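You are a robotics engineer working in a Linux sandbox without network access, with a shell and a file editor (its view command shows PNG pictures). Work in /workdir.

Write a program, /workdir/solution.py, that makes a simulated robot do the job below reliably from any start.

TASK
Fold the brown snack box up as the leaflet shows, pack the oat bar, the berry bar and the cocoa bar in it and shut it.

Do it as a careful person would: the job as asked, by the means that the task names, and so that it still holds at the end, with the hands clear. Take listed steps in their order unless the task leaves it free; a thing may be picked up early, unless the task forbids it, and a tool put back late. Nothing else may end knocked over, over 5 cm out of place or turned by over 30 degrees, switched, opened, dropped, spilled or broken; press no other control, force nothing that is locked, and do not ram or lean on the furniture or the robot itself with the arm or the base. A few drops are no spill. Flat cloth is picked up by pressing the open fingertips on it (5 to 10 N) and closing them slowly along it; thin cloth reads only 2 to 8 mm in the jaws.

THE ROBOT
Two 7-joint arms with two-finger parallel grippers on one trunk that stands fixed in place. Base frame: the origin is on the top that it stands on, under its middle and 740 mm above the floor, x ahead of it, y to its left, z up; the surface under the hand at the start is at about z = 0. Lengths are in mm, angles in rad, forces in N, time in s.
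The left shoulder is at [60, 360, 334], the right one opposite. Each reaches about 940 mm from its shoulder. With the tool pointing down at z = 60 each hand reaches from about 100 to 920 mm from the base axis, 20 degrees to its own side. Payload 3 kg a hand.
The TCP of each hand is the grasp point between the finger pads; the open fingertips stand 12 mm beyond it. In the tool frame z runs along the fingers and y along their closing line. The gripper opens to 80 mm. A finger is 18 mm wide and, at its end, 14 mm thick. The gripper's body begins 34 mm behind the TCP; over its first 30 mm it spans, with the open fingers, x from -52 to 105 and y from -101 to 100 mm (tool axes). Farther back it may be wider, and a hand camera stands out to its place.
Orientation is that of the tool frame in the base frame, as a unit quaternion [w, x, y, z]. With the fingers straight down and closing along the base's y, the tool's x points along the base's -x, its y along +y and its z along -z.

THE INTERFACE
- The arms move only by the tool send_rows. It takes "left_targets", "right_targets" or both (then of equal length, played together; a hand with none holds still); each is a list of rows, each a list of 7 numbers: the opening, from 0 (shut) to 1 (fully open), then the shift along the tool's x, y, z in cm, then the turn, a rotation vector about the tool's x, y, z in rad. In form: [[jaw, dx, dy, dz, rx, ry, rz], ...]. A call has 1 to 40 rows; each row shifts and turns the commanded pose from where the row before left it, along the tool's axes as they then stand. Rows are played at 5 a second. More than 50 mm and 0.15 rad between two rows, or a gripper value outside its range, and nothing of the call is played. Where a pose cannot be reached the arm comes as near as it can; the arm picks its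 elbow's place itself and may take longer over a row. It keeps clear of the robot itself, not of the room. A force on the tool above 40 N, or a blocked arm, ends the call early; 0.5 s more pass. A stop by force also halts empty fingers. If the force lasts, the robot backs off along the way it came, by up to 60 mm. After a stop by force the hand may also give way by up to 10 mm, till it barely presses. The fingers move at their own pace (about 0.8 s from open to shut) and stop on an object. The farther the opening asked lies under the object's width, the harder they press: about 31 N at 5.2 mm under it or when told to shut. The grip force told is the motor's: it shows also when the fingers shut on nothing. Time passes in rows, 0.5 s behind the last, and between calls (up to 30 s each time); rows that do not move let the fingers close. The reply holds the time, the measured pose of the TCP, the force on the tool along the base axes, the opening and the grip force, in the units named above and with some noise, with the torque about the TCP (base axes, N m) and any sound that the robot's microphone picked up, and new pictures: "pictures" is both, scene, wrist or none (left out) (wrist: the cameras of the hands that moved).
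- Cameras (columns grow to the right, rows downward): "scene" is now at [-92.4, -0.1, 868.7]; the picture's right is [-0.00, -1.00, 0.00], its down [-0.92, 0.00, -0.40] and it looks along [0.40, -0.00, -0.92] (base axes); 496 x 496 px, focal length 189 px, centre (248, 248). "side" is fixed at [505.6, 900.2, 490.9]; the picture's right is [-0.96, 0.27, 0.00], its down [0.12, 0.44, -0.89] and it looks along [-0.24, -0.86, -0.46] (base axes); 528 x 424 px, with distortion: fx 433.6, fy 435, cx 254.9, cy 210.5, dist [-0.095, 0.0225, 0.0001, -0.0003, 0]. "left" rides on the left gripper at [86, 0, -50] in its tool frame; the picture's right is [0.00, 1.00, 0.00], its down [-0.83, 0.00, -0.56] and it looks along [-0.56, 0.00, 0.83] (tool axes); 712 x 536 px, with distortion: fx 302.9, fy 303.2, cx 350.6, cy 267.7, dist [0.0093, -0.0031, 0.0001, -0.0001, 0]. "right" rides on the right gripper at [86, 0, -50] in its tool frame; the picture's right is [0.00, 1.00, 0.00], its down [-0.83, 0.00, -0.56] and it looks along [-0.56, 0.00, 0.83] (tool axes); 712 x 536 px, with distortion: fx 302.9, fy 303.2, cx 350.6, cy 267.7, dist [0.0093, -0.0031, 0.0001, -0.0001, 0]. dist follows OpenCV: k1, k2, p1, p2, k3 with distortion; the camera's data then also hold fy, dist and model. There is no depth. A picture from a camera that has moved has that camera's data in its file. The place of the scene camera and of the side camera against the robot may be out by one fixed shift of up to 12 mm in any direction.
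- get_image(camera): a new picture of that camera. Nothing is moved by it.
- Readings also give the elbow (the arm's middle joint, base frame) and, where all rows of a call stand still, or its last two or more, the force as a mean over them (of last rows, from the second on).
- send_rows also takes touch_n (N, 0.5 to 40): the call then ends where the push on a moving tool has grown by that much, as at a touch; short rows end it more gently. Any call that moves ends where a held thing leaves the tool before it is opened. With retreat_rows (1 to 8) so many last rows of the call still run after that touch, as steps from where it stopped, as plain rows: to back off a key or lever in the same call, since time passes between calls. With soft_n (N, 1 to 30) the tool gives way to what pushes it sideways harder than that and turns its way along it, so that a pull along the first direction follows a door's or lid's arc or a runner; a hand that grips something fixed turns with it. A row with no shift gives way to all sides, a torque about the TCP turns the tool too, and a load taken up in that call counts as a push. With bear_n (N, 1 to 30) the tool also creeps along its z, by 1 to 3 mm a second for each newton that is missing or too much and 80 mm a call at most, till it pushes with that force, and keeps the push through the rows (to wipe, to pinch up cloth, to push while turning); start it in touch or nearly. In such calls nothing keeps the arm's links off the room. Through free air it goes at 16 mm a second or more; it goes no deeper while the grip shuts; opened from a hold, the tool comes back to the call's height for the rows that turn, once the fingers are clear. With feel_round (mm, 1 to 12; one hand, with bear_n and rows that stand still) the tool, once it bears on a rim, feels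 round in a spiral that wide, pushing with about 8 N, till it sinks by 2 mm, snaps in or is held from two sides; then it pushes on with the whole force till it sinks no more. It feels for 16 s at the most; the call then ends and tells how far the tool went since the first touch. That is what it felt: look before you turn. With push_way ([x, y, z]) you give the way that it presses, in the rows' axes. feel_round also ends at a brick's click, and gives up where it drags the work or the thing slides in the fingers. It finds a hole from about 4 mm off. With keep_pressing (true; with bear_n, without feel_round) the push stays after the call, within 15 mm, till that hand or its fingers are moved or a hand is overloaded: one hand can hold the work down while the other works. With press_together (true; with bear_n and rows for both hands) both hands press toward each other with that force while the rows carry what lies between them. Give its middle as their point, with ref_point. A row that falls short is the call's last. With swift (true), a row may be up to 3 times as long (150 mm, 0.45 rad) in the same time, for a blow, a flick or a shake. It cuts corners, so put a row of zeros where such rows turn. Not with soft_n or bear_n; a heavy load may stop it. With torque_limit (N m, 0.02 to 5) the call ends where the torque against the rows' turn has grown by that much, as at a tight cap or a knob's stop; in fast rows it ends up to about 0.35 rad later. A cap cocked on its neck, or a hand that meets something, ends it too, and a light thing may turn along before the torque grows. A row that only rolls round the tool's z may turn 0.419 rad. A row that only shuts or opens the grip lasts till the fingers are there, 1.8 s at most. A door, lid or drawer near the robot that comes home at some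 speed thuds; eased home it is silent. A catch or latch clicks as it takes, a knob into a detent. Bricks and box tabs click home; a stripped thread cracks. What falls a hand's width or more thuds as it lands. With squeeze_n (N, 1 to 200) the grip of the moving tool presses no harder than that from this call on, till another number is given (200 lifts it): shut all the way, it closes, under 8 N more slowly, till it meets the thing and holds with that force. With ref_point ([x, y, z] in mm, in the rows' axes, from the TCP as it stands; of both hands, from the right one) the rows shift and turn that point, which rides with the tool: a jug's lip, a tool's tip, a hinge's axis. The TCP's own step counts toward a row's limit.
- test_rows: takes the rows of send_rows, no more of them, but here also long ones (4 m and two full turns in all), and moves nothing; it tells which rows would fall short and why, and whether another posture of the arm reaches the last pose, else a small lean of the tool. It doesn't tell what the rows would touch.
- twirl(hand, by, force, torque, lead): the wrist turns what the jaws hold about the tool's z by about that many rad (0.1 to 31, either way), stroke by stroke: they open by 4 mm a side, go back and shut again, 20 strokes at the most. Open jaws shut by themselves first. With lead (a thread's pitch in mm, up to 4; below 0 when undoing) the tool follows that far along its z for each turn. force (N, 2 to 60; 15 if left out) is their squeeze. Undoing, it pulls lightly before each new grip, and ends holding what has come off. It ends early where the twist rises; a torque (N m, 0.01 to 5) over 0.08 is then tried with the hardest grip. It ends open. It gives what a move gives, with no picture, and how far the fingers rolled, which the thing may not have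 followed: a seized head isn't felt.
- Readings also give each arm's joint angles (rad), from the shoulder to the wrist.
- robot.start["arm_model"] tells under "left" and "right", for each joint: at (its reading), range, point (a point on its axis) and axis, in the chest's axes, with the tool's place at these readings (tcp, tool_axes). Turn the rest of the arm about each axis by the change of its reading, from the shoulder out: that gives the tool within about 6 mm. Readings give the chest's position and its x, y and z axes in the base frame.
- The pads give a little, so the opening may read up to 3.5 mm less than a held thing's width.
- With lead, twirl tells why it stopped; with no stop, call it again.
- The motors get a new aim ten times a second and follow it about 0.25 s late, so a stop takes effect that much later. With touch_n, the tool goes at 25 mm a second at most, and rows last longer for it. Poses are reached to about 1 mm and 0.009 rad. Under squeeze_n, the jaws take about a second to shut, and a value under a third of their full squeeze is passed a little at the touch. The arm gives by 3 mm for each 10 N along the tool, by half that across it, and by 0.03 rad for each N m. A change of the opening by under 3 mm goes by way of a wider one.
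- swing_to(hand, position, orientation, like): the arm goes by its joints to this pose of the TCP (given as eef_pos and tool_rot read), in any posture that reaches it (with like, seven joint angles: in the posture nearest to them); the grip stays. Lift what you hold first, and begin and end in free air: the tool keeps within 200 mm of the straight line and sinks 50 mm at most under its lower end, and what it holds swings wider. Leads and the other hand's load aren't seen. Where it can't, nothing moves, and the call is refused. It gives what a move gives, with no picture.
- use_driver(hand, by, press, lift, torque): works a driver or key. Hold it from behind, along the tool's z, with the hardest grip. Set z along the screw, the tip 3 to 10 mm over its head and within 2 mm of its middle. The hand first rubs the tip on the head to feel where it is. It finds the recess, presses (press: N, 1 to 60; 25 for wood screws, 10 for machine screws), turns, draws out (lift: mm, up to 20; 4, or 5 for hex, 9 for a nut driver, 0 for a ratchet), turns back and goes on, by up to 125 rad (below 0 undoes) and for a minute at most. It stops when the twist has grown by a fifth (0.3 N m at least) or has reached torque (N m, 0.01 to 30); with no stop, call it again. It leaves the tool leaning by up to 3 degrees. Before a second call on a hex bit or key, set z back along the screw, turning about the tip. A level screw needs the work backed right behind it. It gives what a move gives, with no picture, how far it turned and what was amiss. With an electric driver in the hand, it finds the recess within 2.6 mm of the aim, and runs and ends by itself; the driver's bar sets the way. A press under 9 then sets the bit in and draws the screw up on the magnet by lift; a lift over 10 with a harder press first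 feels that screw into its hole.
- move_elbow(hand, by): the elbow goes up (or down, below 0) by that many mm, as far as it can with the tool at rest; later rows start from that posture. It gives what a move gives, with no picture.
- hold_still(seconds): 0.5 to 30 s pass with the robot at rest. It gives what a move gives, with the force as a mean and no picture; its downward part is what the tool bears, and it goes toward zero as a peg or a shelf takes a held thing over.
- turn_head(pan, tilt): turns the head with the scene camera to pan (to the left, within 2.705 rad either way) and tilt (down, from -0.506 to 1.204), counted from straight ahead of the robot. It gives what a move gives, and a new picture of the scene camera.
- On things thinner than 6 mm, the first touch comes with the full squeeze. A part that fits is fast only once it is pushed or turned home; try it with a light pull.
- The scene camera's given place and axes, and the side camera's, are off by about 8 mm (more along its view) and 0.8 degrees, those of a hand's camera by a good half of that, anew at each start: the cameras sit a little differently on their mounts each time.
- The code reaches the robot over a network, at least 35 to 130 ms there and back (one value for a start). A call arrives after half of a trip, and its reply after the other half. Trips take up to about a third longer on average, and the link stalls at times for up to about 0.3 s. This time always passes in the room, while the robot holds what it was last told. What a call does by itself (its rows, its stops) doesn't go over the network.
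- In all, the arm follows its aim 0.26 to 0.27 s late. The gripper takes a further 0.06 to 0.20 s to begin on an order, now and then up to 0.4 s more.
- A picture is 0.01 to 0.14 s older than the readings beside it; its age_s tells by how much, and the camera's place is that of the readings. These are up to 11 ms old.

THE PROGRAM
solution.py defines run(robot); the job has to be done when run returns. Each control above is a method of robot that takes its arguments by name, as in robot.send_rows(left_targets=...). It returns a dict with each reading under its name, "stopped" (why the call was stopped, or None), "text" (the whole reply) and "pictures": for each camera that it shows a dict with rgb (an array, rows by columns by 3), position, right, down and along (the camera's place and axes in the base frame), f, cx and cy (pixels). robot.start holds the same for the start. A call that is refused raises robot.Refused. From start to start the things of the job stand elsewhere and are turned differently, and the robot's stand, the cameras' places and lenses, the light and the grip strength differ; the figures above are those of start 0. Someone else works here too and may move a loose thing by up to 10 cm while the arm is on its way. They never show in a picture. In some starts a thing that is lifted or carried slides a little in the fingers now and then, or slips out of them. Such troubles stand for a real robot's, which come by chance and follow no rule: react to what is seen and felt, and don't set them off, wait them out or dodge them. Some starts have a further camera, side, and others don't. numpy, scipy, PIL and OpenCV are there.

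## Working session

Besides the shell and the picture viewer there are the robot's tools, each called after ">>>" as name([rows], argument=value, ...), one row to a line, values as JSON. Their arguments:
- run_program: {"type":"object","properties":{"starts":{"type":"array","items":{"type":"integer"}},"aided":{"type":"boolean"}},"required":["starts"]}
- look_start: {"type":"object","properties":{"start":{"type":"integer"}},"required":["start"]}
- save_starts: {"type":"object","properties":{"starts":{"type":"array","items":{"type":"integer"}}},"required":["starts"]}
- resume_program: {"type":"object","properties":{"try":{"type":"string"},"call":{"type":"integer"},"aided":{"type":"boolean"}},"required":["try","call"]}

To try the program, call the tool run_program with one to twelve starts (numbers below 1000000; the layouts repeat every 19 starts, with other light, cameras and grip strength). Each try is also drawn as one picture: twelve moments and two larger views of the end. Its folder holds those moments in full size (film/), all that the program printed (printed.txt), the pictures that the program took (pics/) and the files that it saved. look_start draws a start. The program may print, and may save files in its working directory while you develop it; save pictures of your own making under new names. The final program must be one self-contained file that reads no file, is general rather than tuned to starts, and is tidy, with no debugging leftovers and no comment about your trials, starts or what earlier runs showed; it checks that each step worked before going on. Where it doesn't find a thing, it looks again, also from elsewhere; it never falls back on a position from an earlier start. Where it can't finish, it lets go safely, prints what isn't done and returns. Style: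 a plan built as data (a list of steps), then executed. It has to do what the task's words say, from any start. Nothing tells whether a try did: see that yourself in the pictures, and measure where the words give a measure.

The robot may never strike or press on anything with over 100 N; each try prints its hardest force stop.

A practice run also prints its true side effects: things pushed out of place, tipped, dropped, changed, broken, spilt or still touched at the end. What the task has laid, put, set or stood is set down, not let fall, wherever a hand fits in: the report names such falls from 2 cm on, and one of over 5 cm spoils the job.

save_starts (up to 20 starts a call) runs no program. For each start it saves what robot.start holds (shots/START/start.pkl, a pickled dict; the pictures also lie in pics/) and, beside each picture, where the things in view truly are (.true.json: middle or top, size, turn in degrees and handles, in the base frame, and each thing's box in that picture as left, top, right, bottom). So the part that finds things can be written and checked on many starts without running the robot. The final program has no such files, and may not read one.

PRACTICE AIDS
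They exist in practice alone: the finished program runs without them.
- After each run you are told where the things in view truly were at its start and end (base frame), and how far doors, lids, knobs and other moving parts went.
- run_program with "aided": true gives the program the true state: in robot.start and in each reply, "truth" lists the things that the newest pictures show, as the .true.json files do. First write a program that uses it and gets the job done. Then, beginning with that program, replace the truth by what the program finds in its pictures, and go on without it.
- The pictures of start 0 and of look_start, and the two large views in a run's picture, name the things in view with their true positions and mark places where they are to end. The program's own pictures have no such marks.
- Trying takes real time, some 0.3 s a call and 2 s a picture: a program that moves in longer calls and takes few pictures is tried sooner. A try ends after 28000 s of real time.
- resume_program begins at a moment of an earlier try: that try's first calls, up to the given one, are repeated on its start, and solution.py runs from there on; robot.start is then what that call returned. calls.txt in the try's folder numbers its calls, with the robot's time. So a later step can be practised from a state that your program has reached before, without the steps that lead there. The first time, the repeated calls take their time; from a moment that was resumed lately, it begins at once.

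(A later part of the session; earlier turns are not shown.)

```bash
cd /workdir && cat arms.py
```

```text
# ---------------------------------------------------------------- moving

TIP = 12.2          # the fingertips stand this far beyond the TCP
LEAST_ROOM = 6


def parked(hand, position, azimuth):
    p, R = vec(*position)[None], down(azimuth)[None]
    return solve(hand, p, R, usual_posture(hand, p, R, 0), pull=8)[0][0]


PARKED = {'left': parked('left', (280, 530, 380), 160), 'right': parked('right', (330, -378, 370), 180)}


class Arms:
    """Moves the two arms and keeps track of what they were last told."""

    def __init__(self, robot, room):
        self.robot, self.room, self.reply = robot, room, robot.start
        self.jaw = {hand: round(min(1.0, self.width(hand) / 80), 1) for hand in OTHER}
        self.aim = {hand: self.pose(hand) for hand in OTHER}
        self.engaged = set()
        self.random = np.random.default_rng(0)

    def pose(self, hand):
        w, x, y, z = self.reply[hand + '_tool_rot']
        return vec(*self.reply[hand + '_eef_pos']), Rotation.from_quat([x, y, z, w]).as_matrix()

    def joints(self, hand):
        return vec(*self.reply[hand + '_joint angles'])

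    def force(self, hand):
        return vec(*self.reply[hand + '_contact_force'])

    def width(self, hand):
        return self.reply[hand + '_width']

    def body(self, hand):
        return spheres(hand, self.joints(hand)[None], self.jaw[hand])[0]

    def rows(self, hand, poses, step):
        """Rows from the last aim through the poses; a pose's third item is a new opening."""
        last, rows = self.aim[hand], []
        for pose in poses:
            part = between(last, pose, step)
            jaws = np.linspace(self.jaw[hand], pose[2] if len(pose) > 2 else self.jaw[hand], len(part) + 1)[1:]
            for jaw, (p, R) in zip(jaws, part):
                rows.append([float(x) for x in (jaw, *((p - last[0]) @ last[1] / 10), *rotvec(last[1].T @ R))])
                last = (p, R)
            self.jaw[hand] = float(jaws[-1])
        return rows

    def move(self, hand, *poses, step=40, still=0, push=None, may_stop=False, **options):
        """Takes the tool through the poses; tells whether it got to the end."""
        rows = self.rows(hand, poses, step)
        rows += [[self.jaw[hand], 0, 0, 0, 0, 0, 0]] * still
        if push is not None:
            options['push_way'] = [float(x) for x in push @ self.aim[hand][1]]
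        stopped = None
        while rows and not stopped:
            self.reply = self.robot.send_rows(**{hand + '_targets': rows[:40]}, pictures='none', **options)
            stopped = self.reply['stopped'] or ('out of reach' in self.reply['text'] and 'out of reach')
            rows = rows[40:]
        wanted = poses[-1][:2] if poses else self.aim[hand]
        (p, R), force = self.pose(hand), self.force(hand)
        loaded = norm(force) > 2
        if loaded:
            p = p - R @ (vec(0.15, 0.15, 0.3) * (force @ R))
        if stopped:
            self.aim[hand] = (p, R if norm(rotvec(R.T @ wanted[1])) > 0.02 else wanted[1])
        elif 'bear_n' in options or (norm(force) < 12 and np.abs(p - wanted[0]).max() > 1.6):
            self.aim[hand] = (p, wanted[1])
        else:
            self.aim[hand] = wanted
        if stopped and not may_stop:
            raise Trouble(f'the {hand} hand was stopped: {stopped}')
        return not stopped

    def shift(self, hand, by, **options):
        p, R = self.aim[hand]
        return self.move(hand, (p + by, R), **options)

    def grip(self, hand, jaw, **options):
        if jaw != self.jaw[hand] or options:
            self.jaw[hand] = jaw
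            self.move(hand, still=1, **options)

    def wait(self, seconds):
        self.reply = self.robot.hold_still(seconds=seconds)

    def release(self, hand):
        if hand in self.engaged:
            self.engaged.discard(hand)
            self.shift(hand, 8 * Z, may_stop=True)

    def rise(self, hand, height=85):
        self.release(hand)
        for last in (False, False, True):
            if self.aim[hand][0][2] > height - 2 or self.shift(hand, Z * (height - self.aim[hand][0][2]), may_stop=not last):
                return

    def routes(self, hand, goal, search, vias=(), margin=26):
        """Lists of postures that lead to the goal by free straight joint moves, simple ones first."""
        start, other = self.joints(hand), self.body(OTHER[hand])

        def gaps(Q):
            S, found = self.room.gaps(hand, Q, self.jaw[hand])
            return np.array([found.pop('joints') + 20, arms_apart(S, other), *found.values()])

        at_ends = gaps(np.array([start, goal])).min(1, keepdims=True)
        need = np.minimum(np.minimum(at_ends - 3, 0.65 * at_ends), margin)

        def free(a, b):
            Q = np.linspace(a, b, int(np.abs(b - a).max() / 0.04) + 2)
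            return (gaps(Q[len(Q) // 8::len(Q) // 4 + 1]) >= need).all() and (gaps(Q) >= need).all()

        def escapes(q):
            (p, R), side = tool_pose(hand, q), np.sign(BASE[hand][1])
            steps = np.array([(0, 0, 60), (0, 0, 130), (0, 0, 220), (60, 0, 130), (0, 100 * side, 60),
                              (60, 120 * side, 150), (80, 0, 260), (0, -50 * side, 100)])
            Q, reached = solve(hand, p + steps, np.tile(R, (len(steps), 1, 1)), np.tile(q, (len(steps), 1)))
            Q = [*Q[reached]] + [q + vec(0, -a, 0, -b, 0, a + b, 0) for a, b in ((0.3, 0), (0.35, 0.25), (0.6, 0.4))]
            return [[q]] + [[q, higher] for higher in Q if free(q, higher)]

        def shortened(path):
            k = next(k for k in range(len(path) - 1, 0, -1) if k == 1 or free(path[0], path[k]))
            return [path[k]] + (shortened(path[k:]) if k < len(path) - 1 else [])

        if free(start, goal):
            yield [goal]
        for via in vias:
            path = [start, *via, goal]
            if all(free(a, b) for a, b in zip(path, path[1:])):
                yield shortened(path)
        trees = escapes(start), escapes(goal)
        joined = [a + b[::-1] for a in trees[0] for b in trees[1]][1:]
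        for path in sorted(joined, key=lambda path: norm(np.diff(path, axis=0)).sum() + 0.3 * len(path)):
            if all(free(a, b) for a, b in zip(path, path[1:])):
                yield path[1:]
        for k in range(2000 if search else 0):
            mine, yours = trees[k % 2], trees[1 - k % 2]
            path = mine[self.random.integers(len(mine))]
            path = path + [path[-1] + self.random.normal(0, 0.25, 7)]
            if free(*path[-2:]):
                mine.append(path)
                mate = min(yours, key=lambda p: norm(p[-1] - path[-1]))
                if free(path[-1], mate[-1]):
                    a, b = (mate, path) if k % 2 else (path, mate)
                    yield shortened(a + b[::-1])

    def try_swing(self, hand, goal, search=False):
        if np.abs(self.joints(hand) - goal).max() < 0.02:
            return True
        routes = self.routes(hand, goal, search)
        for _ in range(8):
            route = next(routes, None)
            if route is None:
                break
            for k, q in enumerate(route):
                p, R = tool_pose(hand, q)
                x, y, z, w = Rotation.from_matrix(R).as_quat().tolist()
                try:
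                    self.reply = self.robot.swing_to(hand=hand, position=p.tolist(), orientation=[w, x, y, z],
                                                     like=q.tolist())
                except self.robot.Refused:
                    if k:
                        routes = self.routes(hand, goal, search)
                    break
                self.aim[hand] = self.pose(hand)
                if self.reply['stopped']:
                    raise Trouble(f'the {hand} arm was stopped: {self.reply["stopped"]}')
            else:
                return True
        return False

    def swing(self, hand, goal):
        other = OTHER[hand]
        if self.try_swing(hand, goal):
            return
        if other not in self.engaged:
            self.rise(other)
            self.try_swing(other, PARKED[other])
        if not self.try_swing(hand, goal, search=True):
            raise Trouble(f'no free way for the {hand} arm')

    def glide(self, hand, goal):
        """Like a swing, but slow and low, through the lane between the robot and the leaflet."""
        Q = np.linspace(self.joints(hand), goal, 8)
        F = frames(hand, Q)[:, 8]
        line, vias = np.linspace(F[0, :3, 3], F[-1, :3, 3], 8), []
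        for up, x in product((0, 50), (300, 250, 340)):
            lane = np.maximum(x, 60 + np.sqrt(np.maximum(0, (x + 25) ** 2 - (line[:, 1] - BASE[hand][1]) ** 2)))
            via, reached = solve(hand, np.c_[lane, line[:, 1], line[:, 2] + up], F[:, :3, :3], Q)
            vias += [via[reached], via[1:-1][reached[1:-1]]]
        route = next(self.routes(hand, goal, True, vias, 12), None)
        if route is None:
            raise Trouble(f'no free way for the {hand} arm')
        poses = [tool_pose(hand, q) for a, b in zip([Q[0]] + route, route)
                 for q in np.linspace(a, b, int(np.abs(b - a).max() / 0.08) + 2)[1:]]
        self.move(hand, *[(np.maximum(p, (-999, -999, line[:, 2].min())), R) for p, R in poses])

    def park(self, hand):
        self.rise(hand)
        self.swing(hand, PARKED[hand])

    def begin(self, track):
        """Brings a hand to the start of its track, with the other arm out of the way."""
        hand, other = track.way.hand, OTHER[track.way.hand]
        self.rise(hand)
        if other not in self.engaged and arms_apart(track.spheres, self.body(other)).min() < 40:
            self.park(other)
        self.grip(hand, track.way.jaw)
        self.swing(hand, track.Q[0])
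        return hand

    def options(self, ways, ignore=()):
        """The tracks for these ways that leave room for the other arm, best first."""
        found = []
        for track in self.room.tracks([w for w in ways if w.hand not in self.engaged], ignore):
            other = OTHER[track.way.hand]
            body = self.body(other) if other in self.engaged else spheres(other, PARKED[other][None], 1)[0]
            found.append(track._replace(room=min(track.room, arms_apart(track.spheres, body).min())))
        return sorted((t for t in found if t.room >= LEAST_ROOM), key=lambda t: -merit(t.room, t.cost))

    def choose(self, ways, ignore=()):
        return next(iter(self.options(ways, ignore)), None)
```

```bash
cd /workdir && cat ways.py
```

```text
# ---------------------------------------------------------------- where the fingers go

Edge = namedtuple('Edge', 'azimuth crease length')
EDGES = {'side+': Edge(0, 86.3, 49), 'side-': Edge(180, 86.3, 49), 'front': Edge(90, 91.5, 101),
         'flap': Edge(-90, 312, 41), 'wing+': Edge(0, 82, 41), 'wing-': Edge(180, 82, 41)}
BACK_CREASE = vec(0, -91.5, 1.5)


def sign_of(name):
    return 1 if name.endswith('+') else -1


def tips_at(box, p, R):
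    return box.pose(p - R[:, 2] * TIP, R)


def lies_flat(box, u, v, azimuth):
    """Whether there is flat card under both open fingertips."""
    flat = [np.float32(PANELS[name][3]) for name, (R, _) in box.placements().items() if R[2, 2] > 0.995]
    tips = [vec(u, v, 0) + a * heading(azimuth) + b * heading(azimuth + 90) for a in (-15, 15) for b in (-62, 62)]
    return all(any(cv2.pointPolygonTest(outline, tuple(tip[:2]), False) >= 0 for outline in flat) for tip in tips)


def holding(box, spots, azimuths, leans=(0, -15, -30)):
    """Ways to press the card down with the open fingertips."""
    return [Way(hand, 1.0, [tips_at(box, vec(u, v, z), down(az, lean)) for z in (70, CARD)], abs(lean) / 10, (u, v, az, lean))
            for (u, v), az in product(spots, azimuths) if lies_flat(box, u, v, az) for lean, hand in product(leans, OTHER)]


def holding_lid(box, spots, azimuths):
    """Ways to press the raised lid down on the table, which tips the tray up."""
    def on_lid(u, v, R, angle, above=0):
        T, R = rot(X, -angle), rot(X, -0.6 * angle) @ R
        p = BACK_CREASE + T @ (vec(u, v, CARD) - BACK_CREASE)
        return tips_at(box, p + Z * (above + 54 * abs(R[:, 1] @ T[:, 2])), R)

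    raised = box.angles['back']
    return [Way(hand, 1.0, [on_lid(u, v, down(az, lean), *at) for at in ((raised, 25), (raised,), (raised / 2,), (0,))],
                abs(lean) / 10, (u, v, az, lean))
            for (u, v), az, lean, hand in product(spots, azimuths, (0, -15, -30), OTHER)]


class Lifter:
    """The flat side of the shut fingers, facing the free edge of a panel."""

    def __init__(self, box, edge, along, flipped):
        self.box, self.edge, self.along = box, edge, along
        self.R = rot(Z, edge.azimuth) @ rot(Y, -1.5) @ rot(X, 4) @ down(180 * flipped)
        self.face = vec(8.7 if flipped else -8.7, 0, TIP)
        self.inward = -box.R @ heading(edge.azimuth)

    def pose(self, out, z):
        """The face's lower edge that far out from the crease and that high."""
        azimuth = self.edge.azimuth
        p = heading(azimuth) * (self.edge.crease + out) + heading(azimuth + 90) * self.along + Z * z
        return self.box.pose(p - self.R @ self.face, self.R)

    def place(self, p, R):
        p = self.box.local(p + R @ self.face)
        return p @ heading(self.edge.azimuth) - self.edge.crease, p[2]

    def folding(self, angle):
        """First the face pushes the panel's edge, then the fingertip its outside, at last straight down."""
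        length = self.edge.length
        if angle < 80:
            return self.pose(length * cos(angle), length * sin(angle) - 10)
        radius = (length - 8) * (cos(136) / cos(angle) if angle > 136 else 1)
        return self.pose(radius * cos(angle) + 1.5 * sin(angle), 1.5 + radius * sin(angle) - 1.5 * cos(angle))


def lifting(box, name, alongs, end):
    edge, ways = EDGES[name], []
    for along, flipped, hand in product(alongs, (0, 1), OTHER):
        lifter = Lifter(box, edge, along, flipped)
        ways.append(Way(hand, 0.0, [lifter.pose(edge.length + 6, 70), lifter.pose(edge.length + 6, 1), lifter.pose(*end)],
                        abs(along - np.mean(alongs)) / 20 + 3 * flipped, (along, flipped)))
    return ways


def side_ways(box, name):
    s = sign_of(name)
    spots = [(-s * d, v) for d in (30, 60) for v in (-60, -30, 0, 30, 60)]
    return (lifting(box, name, (-65, -35, 0, 35, 65), (-30, 30)), holding(box, spots, (0, 25, -25, 180, 155, 205)),
            lambda lifter, holder: max(0, abs(lifter[0] * s - holder[1]) - 25) / 3)


def peg(box, name, angle, azimuth, lean, z=16):
    """The shut fingers against the outside of an ear that stands at that angle."""
    su, sv, R = sign_of(name), 1 if name.startswith('front') else -1, down(azimuth, lean)
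    along, normal = vec(-su * sin(angle), sv * cos(angle), 0), vec(-su * cos(angle), -sv * sin(angle), 0)
    radius = np.interp(angle, (10, 60), (51 + 3 * sv, 40))
    p = vec(su * 88, sv * 88, z + TIP) + along * radius - normal * (np.abs(normal @ R) @ vec(9.5, 16, 0) + 1.5)
    return box.pose(p, R)


def ear_ways(box, name, start, top):
    corner = vec(*PANELS[name][1])
    pegs = [Way(hand, 0.0, [peg(box, name, a, az, lean, z) for a, z in ((start, 70), (start, 16), (70, 16), (top, 16))],
                abs(lean) / 3, (az, lean)) for az, lean, hand in product(range(0, 360, 30), (0, 12, -12), OTHER)]
    spots = [spot for spot in product((-50, -20, 20, 50), (-210, -170, -115, -50, 0, 50, 115, 145))
             if 130 < norm(spot - corner) < 290]
    return (pegs, holding(box, spots, range(0, 360, 45), (0, -20)),
            lambda _, holder: max(0, norm(holder[:2] - corner) - 190) / 10)


def front_ways(box):
    return lifting(box, 'front', (-12, 0, 12), (-42, 50)), holding(box, [(u, -58) for u in (-20, 0, 20)], (-90,), (0,))


def inner_wall(front, top, inner, along):
    """A point on the inner wall's outside, as distance from the front crease and height."""
    total = front + top + inner
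    return (47 * heading(front) + 7.1 * heading(front + top) + along * heading(total) + 1.5 * heading(total - 90)
            + 1.5 * Y)[:2]


def fork(box, u, azimuth, inner, outer, z):
    """Jaws astride the front wall, their pads that far outside its crease."""
    return (*tips_at(box, vec(u, 91.5 + (inner + outer) / 2, z), down(azimuth)), (outer - inner) / 80)


def fork_ways(box):
    forks = [Way(hand, 0.5, [fork(box, u, az, out, out + 40, z)[:2] for out, z in ((70, 110), (70, 72), (-25, 50), (-30, 20))],
                 abs(u) / 10, (u, az)) for u, az, hand in product((-48, -25, 0, 25, 48), (0, 180), OTHER)]
    return (forks, holding(box, list(product((-20, 0, 20), (-118, -170))), (90, -90), (0, -20)),
            lambda _, holder: abs(holder[1] + 118) / 8)


def tipping(box, u, azimuth, angle, z=36):
    """A hand on the front wall, with the tray tipped that far about the back crease."""
    R = rot(X, angle)
    return box.pose(BACK_CREASE + R @ (vec(u, 88, z) - BACK_CREASE), R @ down(azimuth))


def tipping_ways(box):
    return [Way(hand, 0.5, [tipping(box, u, az, 0, 85)] + [tipping(box, u, az, a) for a in (0, 30, 60, 90)],
                abs(u) / 10, (u, az)) for u, az, hand in product((-30, 0, 30), (0, 180), OTHER)]


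def lid_pressed(box):
    return box.folded({'floor': box.angles['back'], 'lid': 0})


def lid_part_ways(box, name):
    if name == 'flap':
        return (lifting(box, name, (-30, 0, 30), (-15, 25)),
                holding_lid(box, list(product((-15, 0, 15), (-180, -205))), (90, -90)))
    s = sign_of(name)
    return (lifting(box, name, (-270 * s, -240 * s, -210 * s), (-25, 12)),
            holding_lid(box, list(product((-30 * s, -55 * s), (-245, -225))), (0, 25, -25, 180, 155, 205)),
            lambda lifter, holder: max(0, abs(lifter[0] * s - holder[1]) - 20) / 3)


# The lid's way over: angles of the back wall and the lid, the finger's distance from the lid's crease, the hand's tilt.
LID_WAY = [(20, 0, 162, 45), (41, 2, 162, 45), (53, 3, 162, 45), (68, 6, 150, 45), (80, 14, 148, 45), (88, 26, 120, 45),
           (90, 38, 68, 45), (90, 48, 66, 45), (90, 59, 67, 42), (90, 65, 68, 39), (90, 79, 68, 31.5), (90, 90, 68, 29.5)]


def pusher(box, u, azimuth, lean, total, behind=0, above=0):
    """The open jaws at the lid's outside: the front finger pushes it, the rear one ends behind the back wall."""
    back, _, reach, tilt = (np.interp(total, [b + a for b, a, _, _ in LID_WAY], column) for column in zip(*LID_WAY))
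    R, across = rot(X, tilt) @ rot(Y, lean) @ down(azimuth), rot(X, tilt) @ Y
    normal, along = rot(X, -total) @ -Z, rot(X, -total) @ -Y
    p = BACK_CREASE + vec(u, -behind, above) + rot(X, -back) @ (-47 * Y) + normal * (1.5 + 8.7 * abs(normal @ R[:, 0]))
    if total < 60:
        p += 174.5 * along + rot(X, tilt - 15) @ (-11 * Z) - 14.3 * across
    else:
        p += reach * along + normal * 14.3 * max(0, -normal @ across)
    return tips_at(box, p - 40 * across, R)


def tucker(box, u, v, z, lean=25):
    """The shut fingers before the box; v and z are those of the lower edge that faces it."""
    R = down(90, lean)
    return tips_at(box, vec(u, v, z) + 8.7 * R[:, 0], R)


def on_flap(box, u, total, flap, off=0, reach=22):
    a = 180 - total
    p = vec(-91.5, 48.5, 0) + 173 * heading(a) + reach * heading(a - flap) + (1.5 + off) * heading(a - flap + 90)
    return tucker(box, u, p[0], p[1])


def shutting_ways(box, start):
    pushers = [Way('right', 1.0, [pusher(box, *how, start, 25, 75), pusher(box, *how, start, 25)]
                   + [pusher(box, *how, a) for a in (max(start, 75), max(start, 115), 138, 180)],
                   abs(how[0]) / 4 + how[2] / 2, how) for how in product((-20, 0, 20), (0, 180), (0, 10, 20))]
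    tuckers = [Way('left', 0.0, [tucker(box, u, v, z, 30) for v, z in ((140, 125), (125, 45), (93.5, 40))]
                   + [tucker(box, u, 78, 55)], abs(u) / 10, u) for u in (-20, 0, 20)]
    return pushers, tuckers


def stops(box, goal, count):
    """The box on its way to the goal, never nearer to the leaflet than need be."""
    way = [box.moved(box.xy + (goal.xy - box.xy) * k / count, box.yaw + (goal.yaw - box.yaw) * k / count)
           for k in range(count + 1)]
    for stop in way[1:-1]:
        stop.xy[0] -= max(0, stop.outline()[:, 0].max() - max(410, box.outline()[:, 0].max(), goal.outline()[:, 0].max()))
    return way


def sliding_ways(box, goal):
    """The open fingertips pressed on the flat blank, or on the finished front wall."""
    if box.angles['inner'] > 45:
        spots = [(0, 89, WALL, az) for az in (90, -90)]
    else:
        spots = [(u, v, CARD, az) for u, v, az in product((-55, 0, 55), (-190, -110, -40, 40), range(0, 360, 45))
                 if lies_flat(box, u, v, az)]
    return [Way(hand, 1.0, [tips_at(box, vec(u, v, z + 67), down(az))]
                + [tips_at(stop, vec(u, v, z), down(az)) for stop in stops(box, goal, 3)],
                norm(vec(u, v + 70)) / 15, (u, v, z, az)) for (u, v, z, az), hand in product(spots, OTHER)]


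def on_wall(box, u, v, azimuth, z=36):
    return box.pose((u, v, z), down(azimuth))


def carrying_ways(box, goal):
    walls, way = [sign_of(name) for name in ('side+', 'side-') if box.angles[name] > 65], stops(box, goal, 4)
    return [Way(hand, 0.5, [on_wall(box, s * 89, v, az, 85)] + [on_wall(stop, s * 89, v, az) for stop in way],
                abs(v) / 20 + max(0, *(-np.sign(BASE[hand][1]) * stop.at(s * 89, v, 0)[1] - 100 for stop in way)) / 4,
                (s * 89, v, az))
            for s, v, az, hand in product(walls, (-50, 0, 50), (90, -90), OTHER)]


def on_leaflet(xy, yaw, side, back=0, lift=0):
    """The jaws astride the middle of the leaflet's top edge."""
    up = vec(0.477, 0, 0.879) / math.hypot(0.477, 0.879)
    R = rot(Z, yaw) @ np.c_[side * Y, np.cross(-up, side * Y), -up]
    return np.r_[xy, lift] + rot(Z, yaw) @ (vec(49, 0, 264) + up * (back - 18)), R


def leaflet_ways(place, goal):
    return [Way(hand, 0.7, [on_leaflet(*at, side, back) for at, back in ((place, 70), (place, 0), (goal, 0), (goal, 70))],
                4 * (side * BASE[hand][1] < 0), side) for side, hand in product((1, -1), OTHER)]


# Where a bar lies: the middle of its underside and the direction of its length.
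Place = namedtuple('Place', 'x y z yaw')


def bar_block(place):
    return rot(Z, place.yaw), vec(*place[:3]) + Z * BAR[2] / 2, BAR / 2


def footprint(place, length=BAR[0], width=BAR[1]):
    grid = np.array(list(product(np.linspace(-0.5, 0.5, 13), np.linspace(-0.5, 0.5, 7), (0,))))
    return vec(*place[:3]) + grid * (length, width, 0) @ rot(Z, place.yaw).T


def reaches_into(place, area, margin=8):
    corners = footprint(place, *(BAR[:2] + 2 * margin))[[0, 6, 90, 84], :2]
    return cv2.intersectConvexConvex(area, np.float32(corners))[0] > 0


def on_bar(place, lean=0, above=0):
    return vec(*place[:3]) + Z * (7 + TIP + above + 6 * abs(sin(lean))), down(place.yaw, lean)


def bar_ways(places, leans, hands, lift):
    """The jaws across a bar that lies, or is to lie, at one of the places; these come with their costs."""
    return [Way(hand, 0.65, [on_bar(turned, lean, above) for above in (max(lift, 70), 0, lift)], cost + abs(lean) / 4, (turned, lean))
            for (place, cost), turn, lean, hand in product(places, (0, 180), leans, hands)
            for turned in [place._replace(yaw=place.yaw + turn)]]


def dragging_ways(place, by):
    """The half open fingertips pressed on a bar's top, the hand lying along it."""
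    top = vec(*place[:3]) + Z * (BAR[2] + TIP)
    return [Way(hand, 0.5, [(p, down(place.yaw + turn)) for p in (top + 65 * Z, top, top + by)])
            for turn, hand in product((90, -90), OTHER)]


def viewing_ways(target, distance, hands, azimuths):
    """Ways to have a hand's camera look at the target from that far, best from straight above."""
    return [Way(hand, 1.0, [(target - R @ (distance * vec(-sin(24), 0, cos(24)) + vec(86, 0, -50)), R)], (lean + 24) / 2)
            for hand, az, lean in product(hands, azimuths, (-24, -5, 15)) for R in [down(az, lean)]]
```

```bash
cd /workdir && cat job.py | head -420
```

```text
# ---------------------------------------------------------------- the job

ATTEMPTS = 5
LEAFLET_ASIDE = 512         # the leaflet stands this far out while the box is folded
WORK_AREA = [(0, -425), (425, -425), (425, 345), (0, 345)]
SURVEY = [(330, 440), (400, -450), (230, 0), (200, 520), (200, -520), (480, 250), (480, -250), (200, 250), (200, -250)]
BAR_IGNORES = ('box', 'ahead')
IN_TRAY = {'oat': (-62, -62), 'berry': (0, -25), 'cocoa': (38, 38)}     # v where a bar is set down and where it ends


class Job:
    def __init__(self, robot):
        self.room = Room()
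        self.arms = Arms(robot, self.room)
        self.eyes = Eyes(self.arms)
        self.bars, self.leaflet_home, self.carrying, self.overview = {}, None, None, (None, [])

    @property
    def box(self):
        return self.room.box

    # ---- looking

    def view(self, target, distance=300, hands=OTHER, azimuths=range(0, 360, 45)):
        """A picture of the target by a hand's camera, if one can get there."""
        ways = [way._replace(cost=way.cost + norm(way.poses[0][0] - self.arms.aim[way.hand][0]) / 60
                             + 3 * norm(rotvec(way.poses[0][1].T @ self.arms.aim[way.hand][1])))
                for way in viewing_ways(target, distance, hands, azimuths)]
        track = self.arms.choose(ways)
        if not track:
            return []
        self.arms.park(OTHER[track.way.hand])
        return self.eyes.take(self.arms.begin(track))

    def viewpoints(self):
        """Pictures of the table from ever other places."""
        for hand in OTHER:
            self.arms.park(hand)
        if self.overview[0] is not self.arms.reply:
            self.overview = (self.arms.reply, self.eyes.take('scene', *OTHER))
        yield self.overview[1]
        for target in SURVEY:
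            yield self.view(vec(*target, 0), 400) + self.eyes.take('scene')

    def search(self, what, find):
        for views in self.viewpoints():
            found = find(views)
            if found is not None:
                return found
        raise Trouble(f'the {what} is nowhere to be seen')

    def locate_bar(self, name):
        self.note_bar(name, self.search(f'{name} bar', lambda views: self.eyes.find_bar(views, name)))

    def note_bar(self, name, place):
        self.bars[name], self.room.things[name] = place, bar_block(place)

    def confirm(self, *hands, panels=(), within=8):
        """Makes sure that the box still lies where the hands have come to, and takes its exact place."""
        before, box = self.box, self.eyes.fit_box(self.eyes.take(*hands), self.box, panels)
        if box is not None:
            self.room.box = box
        if box is None or norm(box.xy - before.xy) > within or abs(box.yaw - before.yaw) > within / 2.5:
            raise Trouble('the box is not where it was')

    def inspect(self, panels=(), expected=None):
        """Looks at the box from above and measures those creases."""
        for turn, distance in ((None, 300), (90, 330), (180, 380)):
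            points = self.box.outline(panels or ['floor'])
            target = (points.min(0) + points.max(0) + self.box.at(0, 0, 0)) / 3 * (1, 1, 0) + 30 * Z
            azimuths = range(0, 360, 45) if turn is None else [turn + a for a in (0, 30, -30, 180, 150, 210)]
            views = self.view(target, distance, azimuths=azimuths) + self.eyes.take('scene')
            box = (self.eyes.fit_box(views, self.box, panels, expected)
                   or self.eyes.find_box(views, self.box, panels, expected))
            if box:
                self.room.box = box
                return
        self.room.box = self.search('box', lambda views: self.eyes.find_box(views, self.box, panels, expected))

    def find_things(self):
        for hand in OTHER:
            self.arms.rise(hand, 360)
        self.room.easel = self.leaflet_home = self.search('leaflet', self.eyes.find_leaflet)
        self.room.box = self.search('box', lambda views: self.eyes.find_box(views, self.box))
        self.room.wall = self.eyes.find_wall(next(self.viewpoints())) or self.room.wall

    def calibrate(self):
        """Views of the flat blank from several sides show how the cameras really sit."""
        views = []
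        for hand, (azimuth, distance) in product(OTHER, ((0, 340), (100, 240), (180, 300), (-100, 240))):
            target = self.box.at(0, -70 + 110 * np.sign(BASE[hand][1]), 0)
            views += self.view(np.maximum(target, (130, -300, 0)), distance, [hand], [azimuth + a for a in (0, 25, -25)])
        views += next(self.viewpoints())
        self.room.box = self.search('box', lambda latest: self.eyes.find_box(latest, self.box))
        if not self.eyes.calibrate(views, self.box):
            raise Trouble('the pictures of the blank do not agree')

    # ---- making room

    def move_leaflet(self, goal):
        arms = self.arms
        for _ in range(ATTEMPTS):
            xy, yaw = self.room.easel
            if norm(xy - goal[0]) < 15 and abs(yaw - goal[1]) < 3:
                return
            track = arms.choose(leaflet_ways((xy, yaw), goal), ('easel', 'ahead'))
            if not track:
                raise Trouble('the leaflet is out of reach')
            hand, side = arms.begin(track), track.way.detail
            seen = self.eyes.find_leaflet(self.eyes.take('scene', OTHER[hand]))
            if seen is None or norm(seen[0] - xy) < 20:
                if arms.move(hand, track.way.poses[1], touch_n=4, may_stop=True):
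                    arms.grip(hand, 0.0)
                    arms.move(hand, on_leaflet(xy, yaw, side, lift=3), on_leaflet(*goal, side, lift=3),
                              on_leaflet(*goal, side), step=8, may_stop=True)
                    arms.grip(hand, 0.7)
                arms.shift(hand, -70 * arms.aim[hand][1][:, 2], step=20)
            arms.rise(hand, 340)
            self.room.easel = self.search('leaflet', self.eyes.find_leaflet)
        raise Trouble('the leaflet does not follow the hand')

    def set_leaflet_aside(self):
        self.move_leaflet((vec(LEAFLET_ASIDE, self.leaflet_home[0][1]), 0))

    def put_leaflet_back(self):
        if self.leaflet_home:
            self.move_leaflet(self.leaflet_home)

    def make_way_for_leaflet(self):
        """Draws the box toward the robot till the leaflet's place is free."""
        if self.leaflet_home:
            xy, yaw = self.leaflet_home
            over = self.box.outline()[:, 0].max() - (xy[0] - 96.5 - 210 * abs(sin(yaw)))
            if over > -4:
                self.bring(self.box.moved((max(150, self.box.xy[0] - over - 16), self.box.xy[1]), 0))

    def work_area(self):
        return cv2.convexHull(np.float32([*WORK_AREA, *self.box.outline()[:, :2]]))

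    def clear_bar(self, name):
        for other in IN_TRAY:
            self.locate_bar(other)
        if reaches_into(self.bars[name], self.work_area()):
            self.park_bar(name)
            self.locate_bar(name)
            if reaches_into(self.bars[name], self.work_area()):
                raise Trouble(f'the {name} bar is still in the way')

    def park_bar(self, name):
        """Lays a bar on a bare piece of table beside the work, where a hand gets at it easily."""
        place, area = self.bars[name], self.work_area()
        self.room.things.pop(name, None)
        picks = self.arms.options(bar_ways([(place, 0)], (0, 18, -18, 36, -36), OTHER, 45), BAR_IGNORES)
        if not picks:
            return self.drag_bar(name)
        spots = [Place(x, y, 0, yaw) for x, y, yaw in product(range(190, 510, 30), range(-680, 640, 30), (0, 90))]
        spots = [(spot, norm(vec(*spot[:2]) - place[:2]) / 25) for spot in spots if not reaches_into(spot, area, 15)
                 and block_gap(footprint(spot), 0, self.room.things.values()) > 35]
        for views in self.viewpoints():
            bare = [(spot, cost) for spot, cost in spots if self.eyes.bare(views, footprint(spot, 150, 96))]
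            handy = {t.way.detail[0]._replace(yaw=t.way.detail[0].yaw % 180): t.way.cost
                     for t in self.arms.options(bar_ways(bare, (0,), OTHER, 65), BAR_IGNORES) if t.room > 12}
            if self.move_bar(name, picks, list(handy.items()), 45):
                return
        raise Trouble(f'no free place for the {name} bar')

    def drag_bar(self, name):
        """Draws a bar away from the leaflet, where a hand cannot get astride it."""
        place = self.bars[name]
        track = self.arms.choose(dragging_ways(place, vec(-15, 45 * np.sign(place.y - self.room.easel[0][1]), 0)), BAR_IGNORES)
        if not track:
            raise Trouble(f'the {name} bar is out of reach')
        hand = self.arms.begin(track)
        by = vec(*self.confirm_bar(hand, name, place)[:3]) - place[:3]
        self.drag(hand, [(p + by, R) for p, R in track.way.poses[1:]], 5)

    def confirm_bar(self, hand, name, place):
        seen = self.eyes.find_bar(self.eyes.take(hand), name)
        if seen is None or norm(vec(*seen[:2]) - place[:2]) > 30 or abs(wrap(seen.yaw - place.yaw, 180)) > 20:
            raise Trouble(f'the {name} bar is not where it was')
        return seen._replace(yaw=place.yaw + wrap(seen.yaw - place.yaw, 180))

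    def move_bar(self, name, picks, goals, lift):
        """Picks a bar up and sets it down at one of the goals; returns the hand, or None if none can."""
        arms = self.arms
        puts = {(hand, lean): arms.options(bar_ways(goals, (lean,), (hand,), lift), BAR_IGNORES)[:40]
                for hand, lean in {(pick.way.hand, pick.way.detail[1]) for pick in picks}}
        pairs = [(merit(min(pick.room, put.room), pick.cost + put.cost + 4 * norm(put.Q[-1] - pick.Q[-1])), pick, put)
                 for pick in picks for put in puts[pick.way.hand, pick.way.detail[1]]]
        if not pairs:
            return None
        _, pick, put = max(pairs, key=lambda pair: pair[0])
        hand, (start, lean) = pick.way.hand, pick.way.detail
        arms.park(OTHER[hand])
        arms.begin(pick)
        start, goal = self.confirm_bar(hand, name, start), put.way.detail[0]
        arms.move(hand, on_bar(start, lean, 40))
        arms.move(hand, on_bar(start, lean), touch_n=4)
        arms.grip(hand, 0.0, squeeze_n=16)
        self.carrying = hand
        for motion in (lambda: arms.move(hand, on_bar(start, lean, lift), step=20), lambda: arms.glide(hand, put.Q[-1]),
                       lambda: arms.move(hand, on_bar(goal, lean, 24), step=20)):
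            if arms.width(hand) < 12:
                raise Trouble(f'the {name} bar is not in the fingers')
            motion()
        arms.move(hand, on_bar(goal, lean, -1), touch_n=3, may_stop=True)
        self.set_down(hand)
        self.note_bar(name, goal)
        return hand

    def set_down(self, hand):
        self.carrying = None
        self.arms.grip(hand, min(1.0, (max(self.arms.width(hand), 34) + 12) / 80), squeeze_n=200)
        self.arms.rise(hand)

    def bring(self, goal):
        """Takes the box to where both hands can work on it."""
        for _ in range(6):
            if norm(goal.xy - self.box.xy) < 9 and abs(goal.yaw - self.box.yaw) < 2.5:
                return
            if self.box.angles['side+'] > 65 and self.box.angles['lid'] < 75:
                self.carry(goal)
            else:
                self.slide(goal)
        raise Trouble('the box does not get to its place')

    def part_way(self, goal, ways):
        """A track that takes the box to the goal or at least toward it, and where that ends."""
        for parts in (1, 2, 4):
            end = stops(self.box, goal, parts)[1]
            track = self.arms.choose(ways(self.box, end))
            if track:
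                hand = self.arms.begin(track)
                self.confirm(hand, within=15)
                count = math.ceil(max(norm(end.xy - self.box.xy) / 15, abs(end.yaw - self.box.yaw) / 4, 1))
                return hand, track.way.detail, stops(self.box, end, count)
        raise Trouble('no hand can move the box')

    def drag(self, hand, poses, force):
        """Presses the fingertips on a thing and slides it over the table."""
        arms = self.arms
        arms.move(hand, (poses[0][0] + 5 * Z, poses[0][1]))
        arms.move(hand, still=8, bear_n=force, push=-Z)
        sunk = Z * (arms.aim[hand][0] - poses[0][0])[2]
        arms.move(hand, *[(p + sunk, R) for p, R in poses[1:]], step=8, bear_n=force, push=-Z, may_stop=True)
        arms.rise(hand, poses[0][0][2] + 70)

    def slide(self, goal):
        hand, (*spot, azimuth), way = self.part_way(goal, sliding_ways)
        self.drag(hand, [tips_at(stop, vec(*spot), down(azimuth)) for stop in way], 10)
        self.room.box = way[-1]
        self.inspect()

    def carry(self, goal):
        arms = self.arms
        hand, grip, way = self.part_way(goal, carrying_ways)
        arms.move(hand, on_wall(way[0], *grip))
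        arms.grip(hand, 0.0)
        arms.move(hand, *[on_wall(stop, *grip) for stop in way[1:]], may_stop=True)
        self.room.box = way[-1]
        arms.grip(hand, 0.5)
        arms.rise(hand)
        self.confirm(hand, within=30)

    # ---- folding

    def plan_pair(self, workers, holders, extra=lambda worker, holder: 0, ignore=(), then=None):
        holders, box = self.room.tracks(holders, ignore), self.box
        self.room.box = then or box
        workers, self.room.box = self.room.tracks(workers), box
        worker, holder, room = best_pair(workers, holders, extra)
        if room < LEAST_ROOM:
            raise Trouble('there is no room for both hands')
        return worker, holder

    def begin_pair(self, *ways, ignore=(), panels=()):
        worker, holder = self.plan_pair(*ways, ignore=ignore)
        self.arms.engaged.add(self.arms.begin(worker))
        self.arms.begin(holder)
        self.arms.engaged.clear()
        self.confirm(*OTHER, panels=panels)
        return worker.way, holder.way

    def hold(self, hand, pose):
        """Presses the card on the table till this hand moves again."""
        self.arms.move(hand, (pose[0] + 4 * Z, pose[1]))
        self.arms.move(hand, still=6, bear_n=7, push=-Z)
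        self.arms.shift(hand, -3 * Z)
        self.arms.move(hand, still=4, bear_n=25, push=-Z, keep_pressing=True)
        self.arms.engaged.add(hand)

    def hold_for(self, *ways, **options):
        """Holds the card down with one hand and has the other ready; returns that one's way."""
        worker, holder = self.begin_pair(*ways, **options)
        u, v, azimuth, lean = holder.detail
        self.hold(holder.hand, tips_at(self.box, vec(u, v, CARD), down(azimuth, lean)))
        return worker.hand, worker.detail

    def catch(self, hand, lifter, push):
        """Rubs a panel's edge up off the table; the first pass only loosens the crease."""
        arms, length, met, loose = self.arms, lifter.edge.length, None, False
        for _ in range(6):
            arms.move(hand, lifter.pose(length + 6, 12), lifter.pose(length + 4, 5))
            arms.move(hand, still=7, bear_n=3)
            arms.move(hand, still=8, bear_n=push, push=lifter.inward)
            met = met or lifter.place(*arms.pose(hand))[0]
            rise = np.linspace(0, 0.55 * length, 8) if loose else np.linspace(0, 12 + length / 4, 7)
            outs = np.sqrt(length ** 2 - (rise + loose * length / 8) ** 2)
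            p, R = arms.aim[hand]
            arms.move(hand, *[(p + lifter.inward * (outs[0] - out) + Z * z, R) for out, z in zip(outs[1:], rise[1:])],
                      bear_n=push, push=lifter.inward)
            held = -arms.force(hand) @ lifter.inward > 2
            if held and loose:
                return met
            loose = loose or held
            arms.move(hand, lifter.pose(length + 8, lifter.place(*arms.pose(hand))[1] + 4))
        raise Trouble('the edge slips off the finger')

    def fold_over(self, hand, name, detail, top, seconds):
        """Bends a panel well past where it is to stay, since it springs back."""
        arms, edge, angle = self.arms, EDGES[name], self.box.angles[name]
        lifter, length = Lifter(self.box, edge, *detail), edge.length
        if angle > 35:
            arms.move(hand, lifter.pose(length + 6, length * sin(min(angle, 50)) - 12))
        else:
            met = self.catch(hand, lifter, 17)
            if angle < 5:
                lifter.edge = edge._replace(crease=edge.crease + np.clip(met + 2 - length, -4, 4))
        path = [lifter.folding(a) for a in (58, 65, 75, *np.linspace(90, top, 2 + int(top - 90) // 12))]
        arms.move(hand, *path, step=8)
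        arms.wait(seconds)
        arms.move(hand, *path[::-1], lifter.pose(length * cos(50) + 5, length - 8), step=10)
        arms.move(hand, lifter.pose(length * cos(50) + 10, length + 45))

    def fold_side(self, name):
        hand, detail = self.hold_for(*side_ways(self.box, name))
        self.fold_over(hand, name, detail, 142, 10)

    def fold_ear(self, name):
        start = self.box.angles[name] - 20
        hand, detail = self.hold_for(*ear_ways(self.box, name, start, 160))
        path = [peg(self.box, name, a, *detail) for a in np.linspace(start, 160, 13)]
        self.arms.move(hand, peg(self.box, name, start, *detail, 70), *path, step=25)
        self.arms.wait(1)
        self.arms.move(hand, *path[:4:-2])
        self.arms.rise(hand)

    def raise_front(self):
        """Bends the front wall up and its upper creases over."""
        arms = self.arms
        hand, detail = self.hold_for(*front_ways(self.box), ignore=('box',))
        lifter, length = Lifter(self.box, EDGES['front'], *detail), EDGES['front'].length
        self.catch(hand, lifter, 12)
        arms.move(hand, *[lifter.pose(length * cos(a), length * sin(a) - 14) for a in (55, 68, 80, 88)], step=10)
        over = [lifter.pose(*inner_wall(80, top, top / 5, 35)) for top in (30, 42, 54, 66, 78)]
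        arms.move(hand, *over, step=8)
        arms.wait(2)
        arms.move(hand, *over[3:0:-1], lifter.pose(10, 85), lifter.pose(35, 85), lifter.pose(45, 115), step=15)

    def roll_over(self):
        """One finger rolls the inner wall in, the other backs the front wall; a press from above sets the tabs."""
        arms, chain = self.arms, ('front', 'top', 'inner')
        hand, (u, azimuth) = self.hold_for(*fork_ways(self.box), panels=chain)

        def go(*points, **options):
            arms.move(hand, *[fork(self.box, u, azimuth, *point) for point in points], **{'step': 8, **options})

        def behind(front, top, inner, off=0):
            out, z = inner_wall(front, top, inner, 36)
            return out + 14.3 + off, out + 54.3 + off, z

        front, top, inner = (self.box.angles[name] for name in chain)
        go(behind(front, top, inner, 12), step=40)
        go(behind(front, top, inner), behind((front + 83) / 2, top + 3, inner + 1), behind(83, top + 12, inner + 4))
        go(behind(84, 72, 13), behind(85, 80, 15))
        go((-23, 9, 44), (-23, 5, 38))
        go((-25, 2, 28), (-26, 2, 20))
        go((-17, 2, 20))
        go((-3.5, -3.5, 20), step=40, still=3)
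        arms.grip(hand, 0.4)
        arms.rise(hand)
        arms.grip(hand, 0.0)
        arms.move(hand, on_wall(self.box, u, 88, azimuth, 70))
        arms.move(hand, still=10, bear_n=20)
        arms.rise(hand)

    def raise_back(self):
        """Tips the tray over its back crease, while the lid lies on the table."""
        arms, track = self.arms, self.arms.choose(tipping_ways(self.box))
        if not track:
            raise Trouble('no hand can tip the tray')
        hand = arms.begin(track)
        self.confirm(hand)
        path = [tipping(self.box, *track.way.detail, a) for a in np.linspace(0, 90, 16)]
        arms.move(hand, path[0])
        arms.grip(hand, 0.0)
        arms.move(hand, *path[1:])
        arms.wait(10)
        arms.move(hand, *path[-2::-1])
        arms.grip(hand, 0.5)

    def fold_on_lid(self, name, top, seconds):
        arms, standing = self.arms, self.box
        worker, holder = self.plan_pair(*lid_part_ways(standing, name), ignore=('box',), then=lid_pressed(standing))
        other = arms.begin(holder)
        self.confirm(other, within=10)
        arms.move(other, *holder.way.poses[1:-1], step=20)
        self.hold(other, holder.way.poses[-1])
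        self.room.box = lid_pressed(self.box)
        try:
            hand = arms.begin(worker)
            self.confirm(*OTHER, panels=('floor',), within=15)
            self.fold_over(hand, name, worker.way.detail, top, seconds)
            arms.park(hand)
            arms.release(other)
            arms.move(other, *holder.way.poses[-2::-1], step=20)
        finally:
            self.room.box = self.box.folded({part: standing.angles[part] for part in ('floor', 'back', 'lid')})
```

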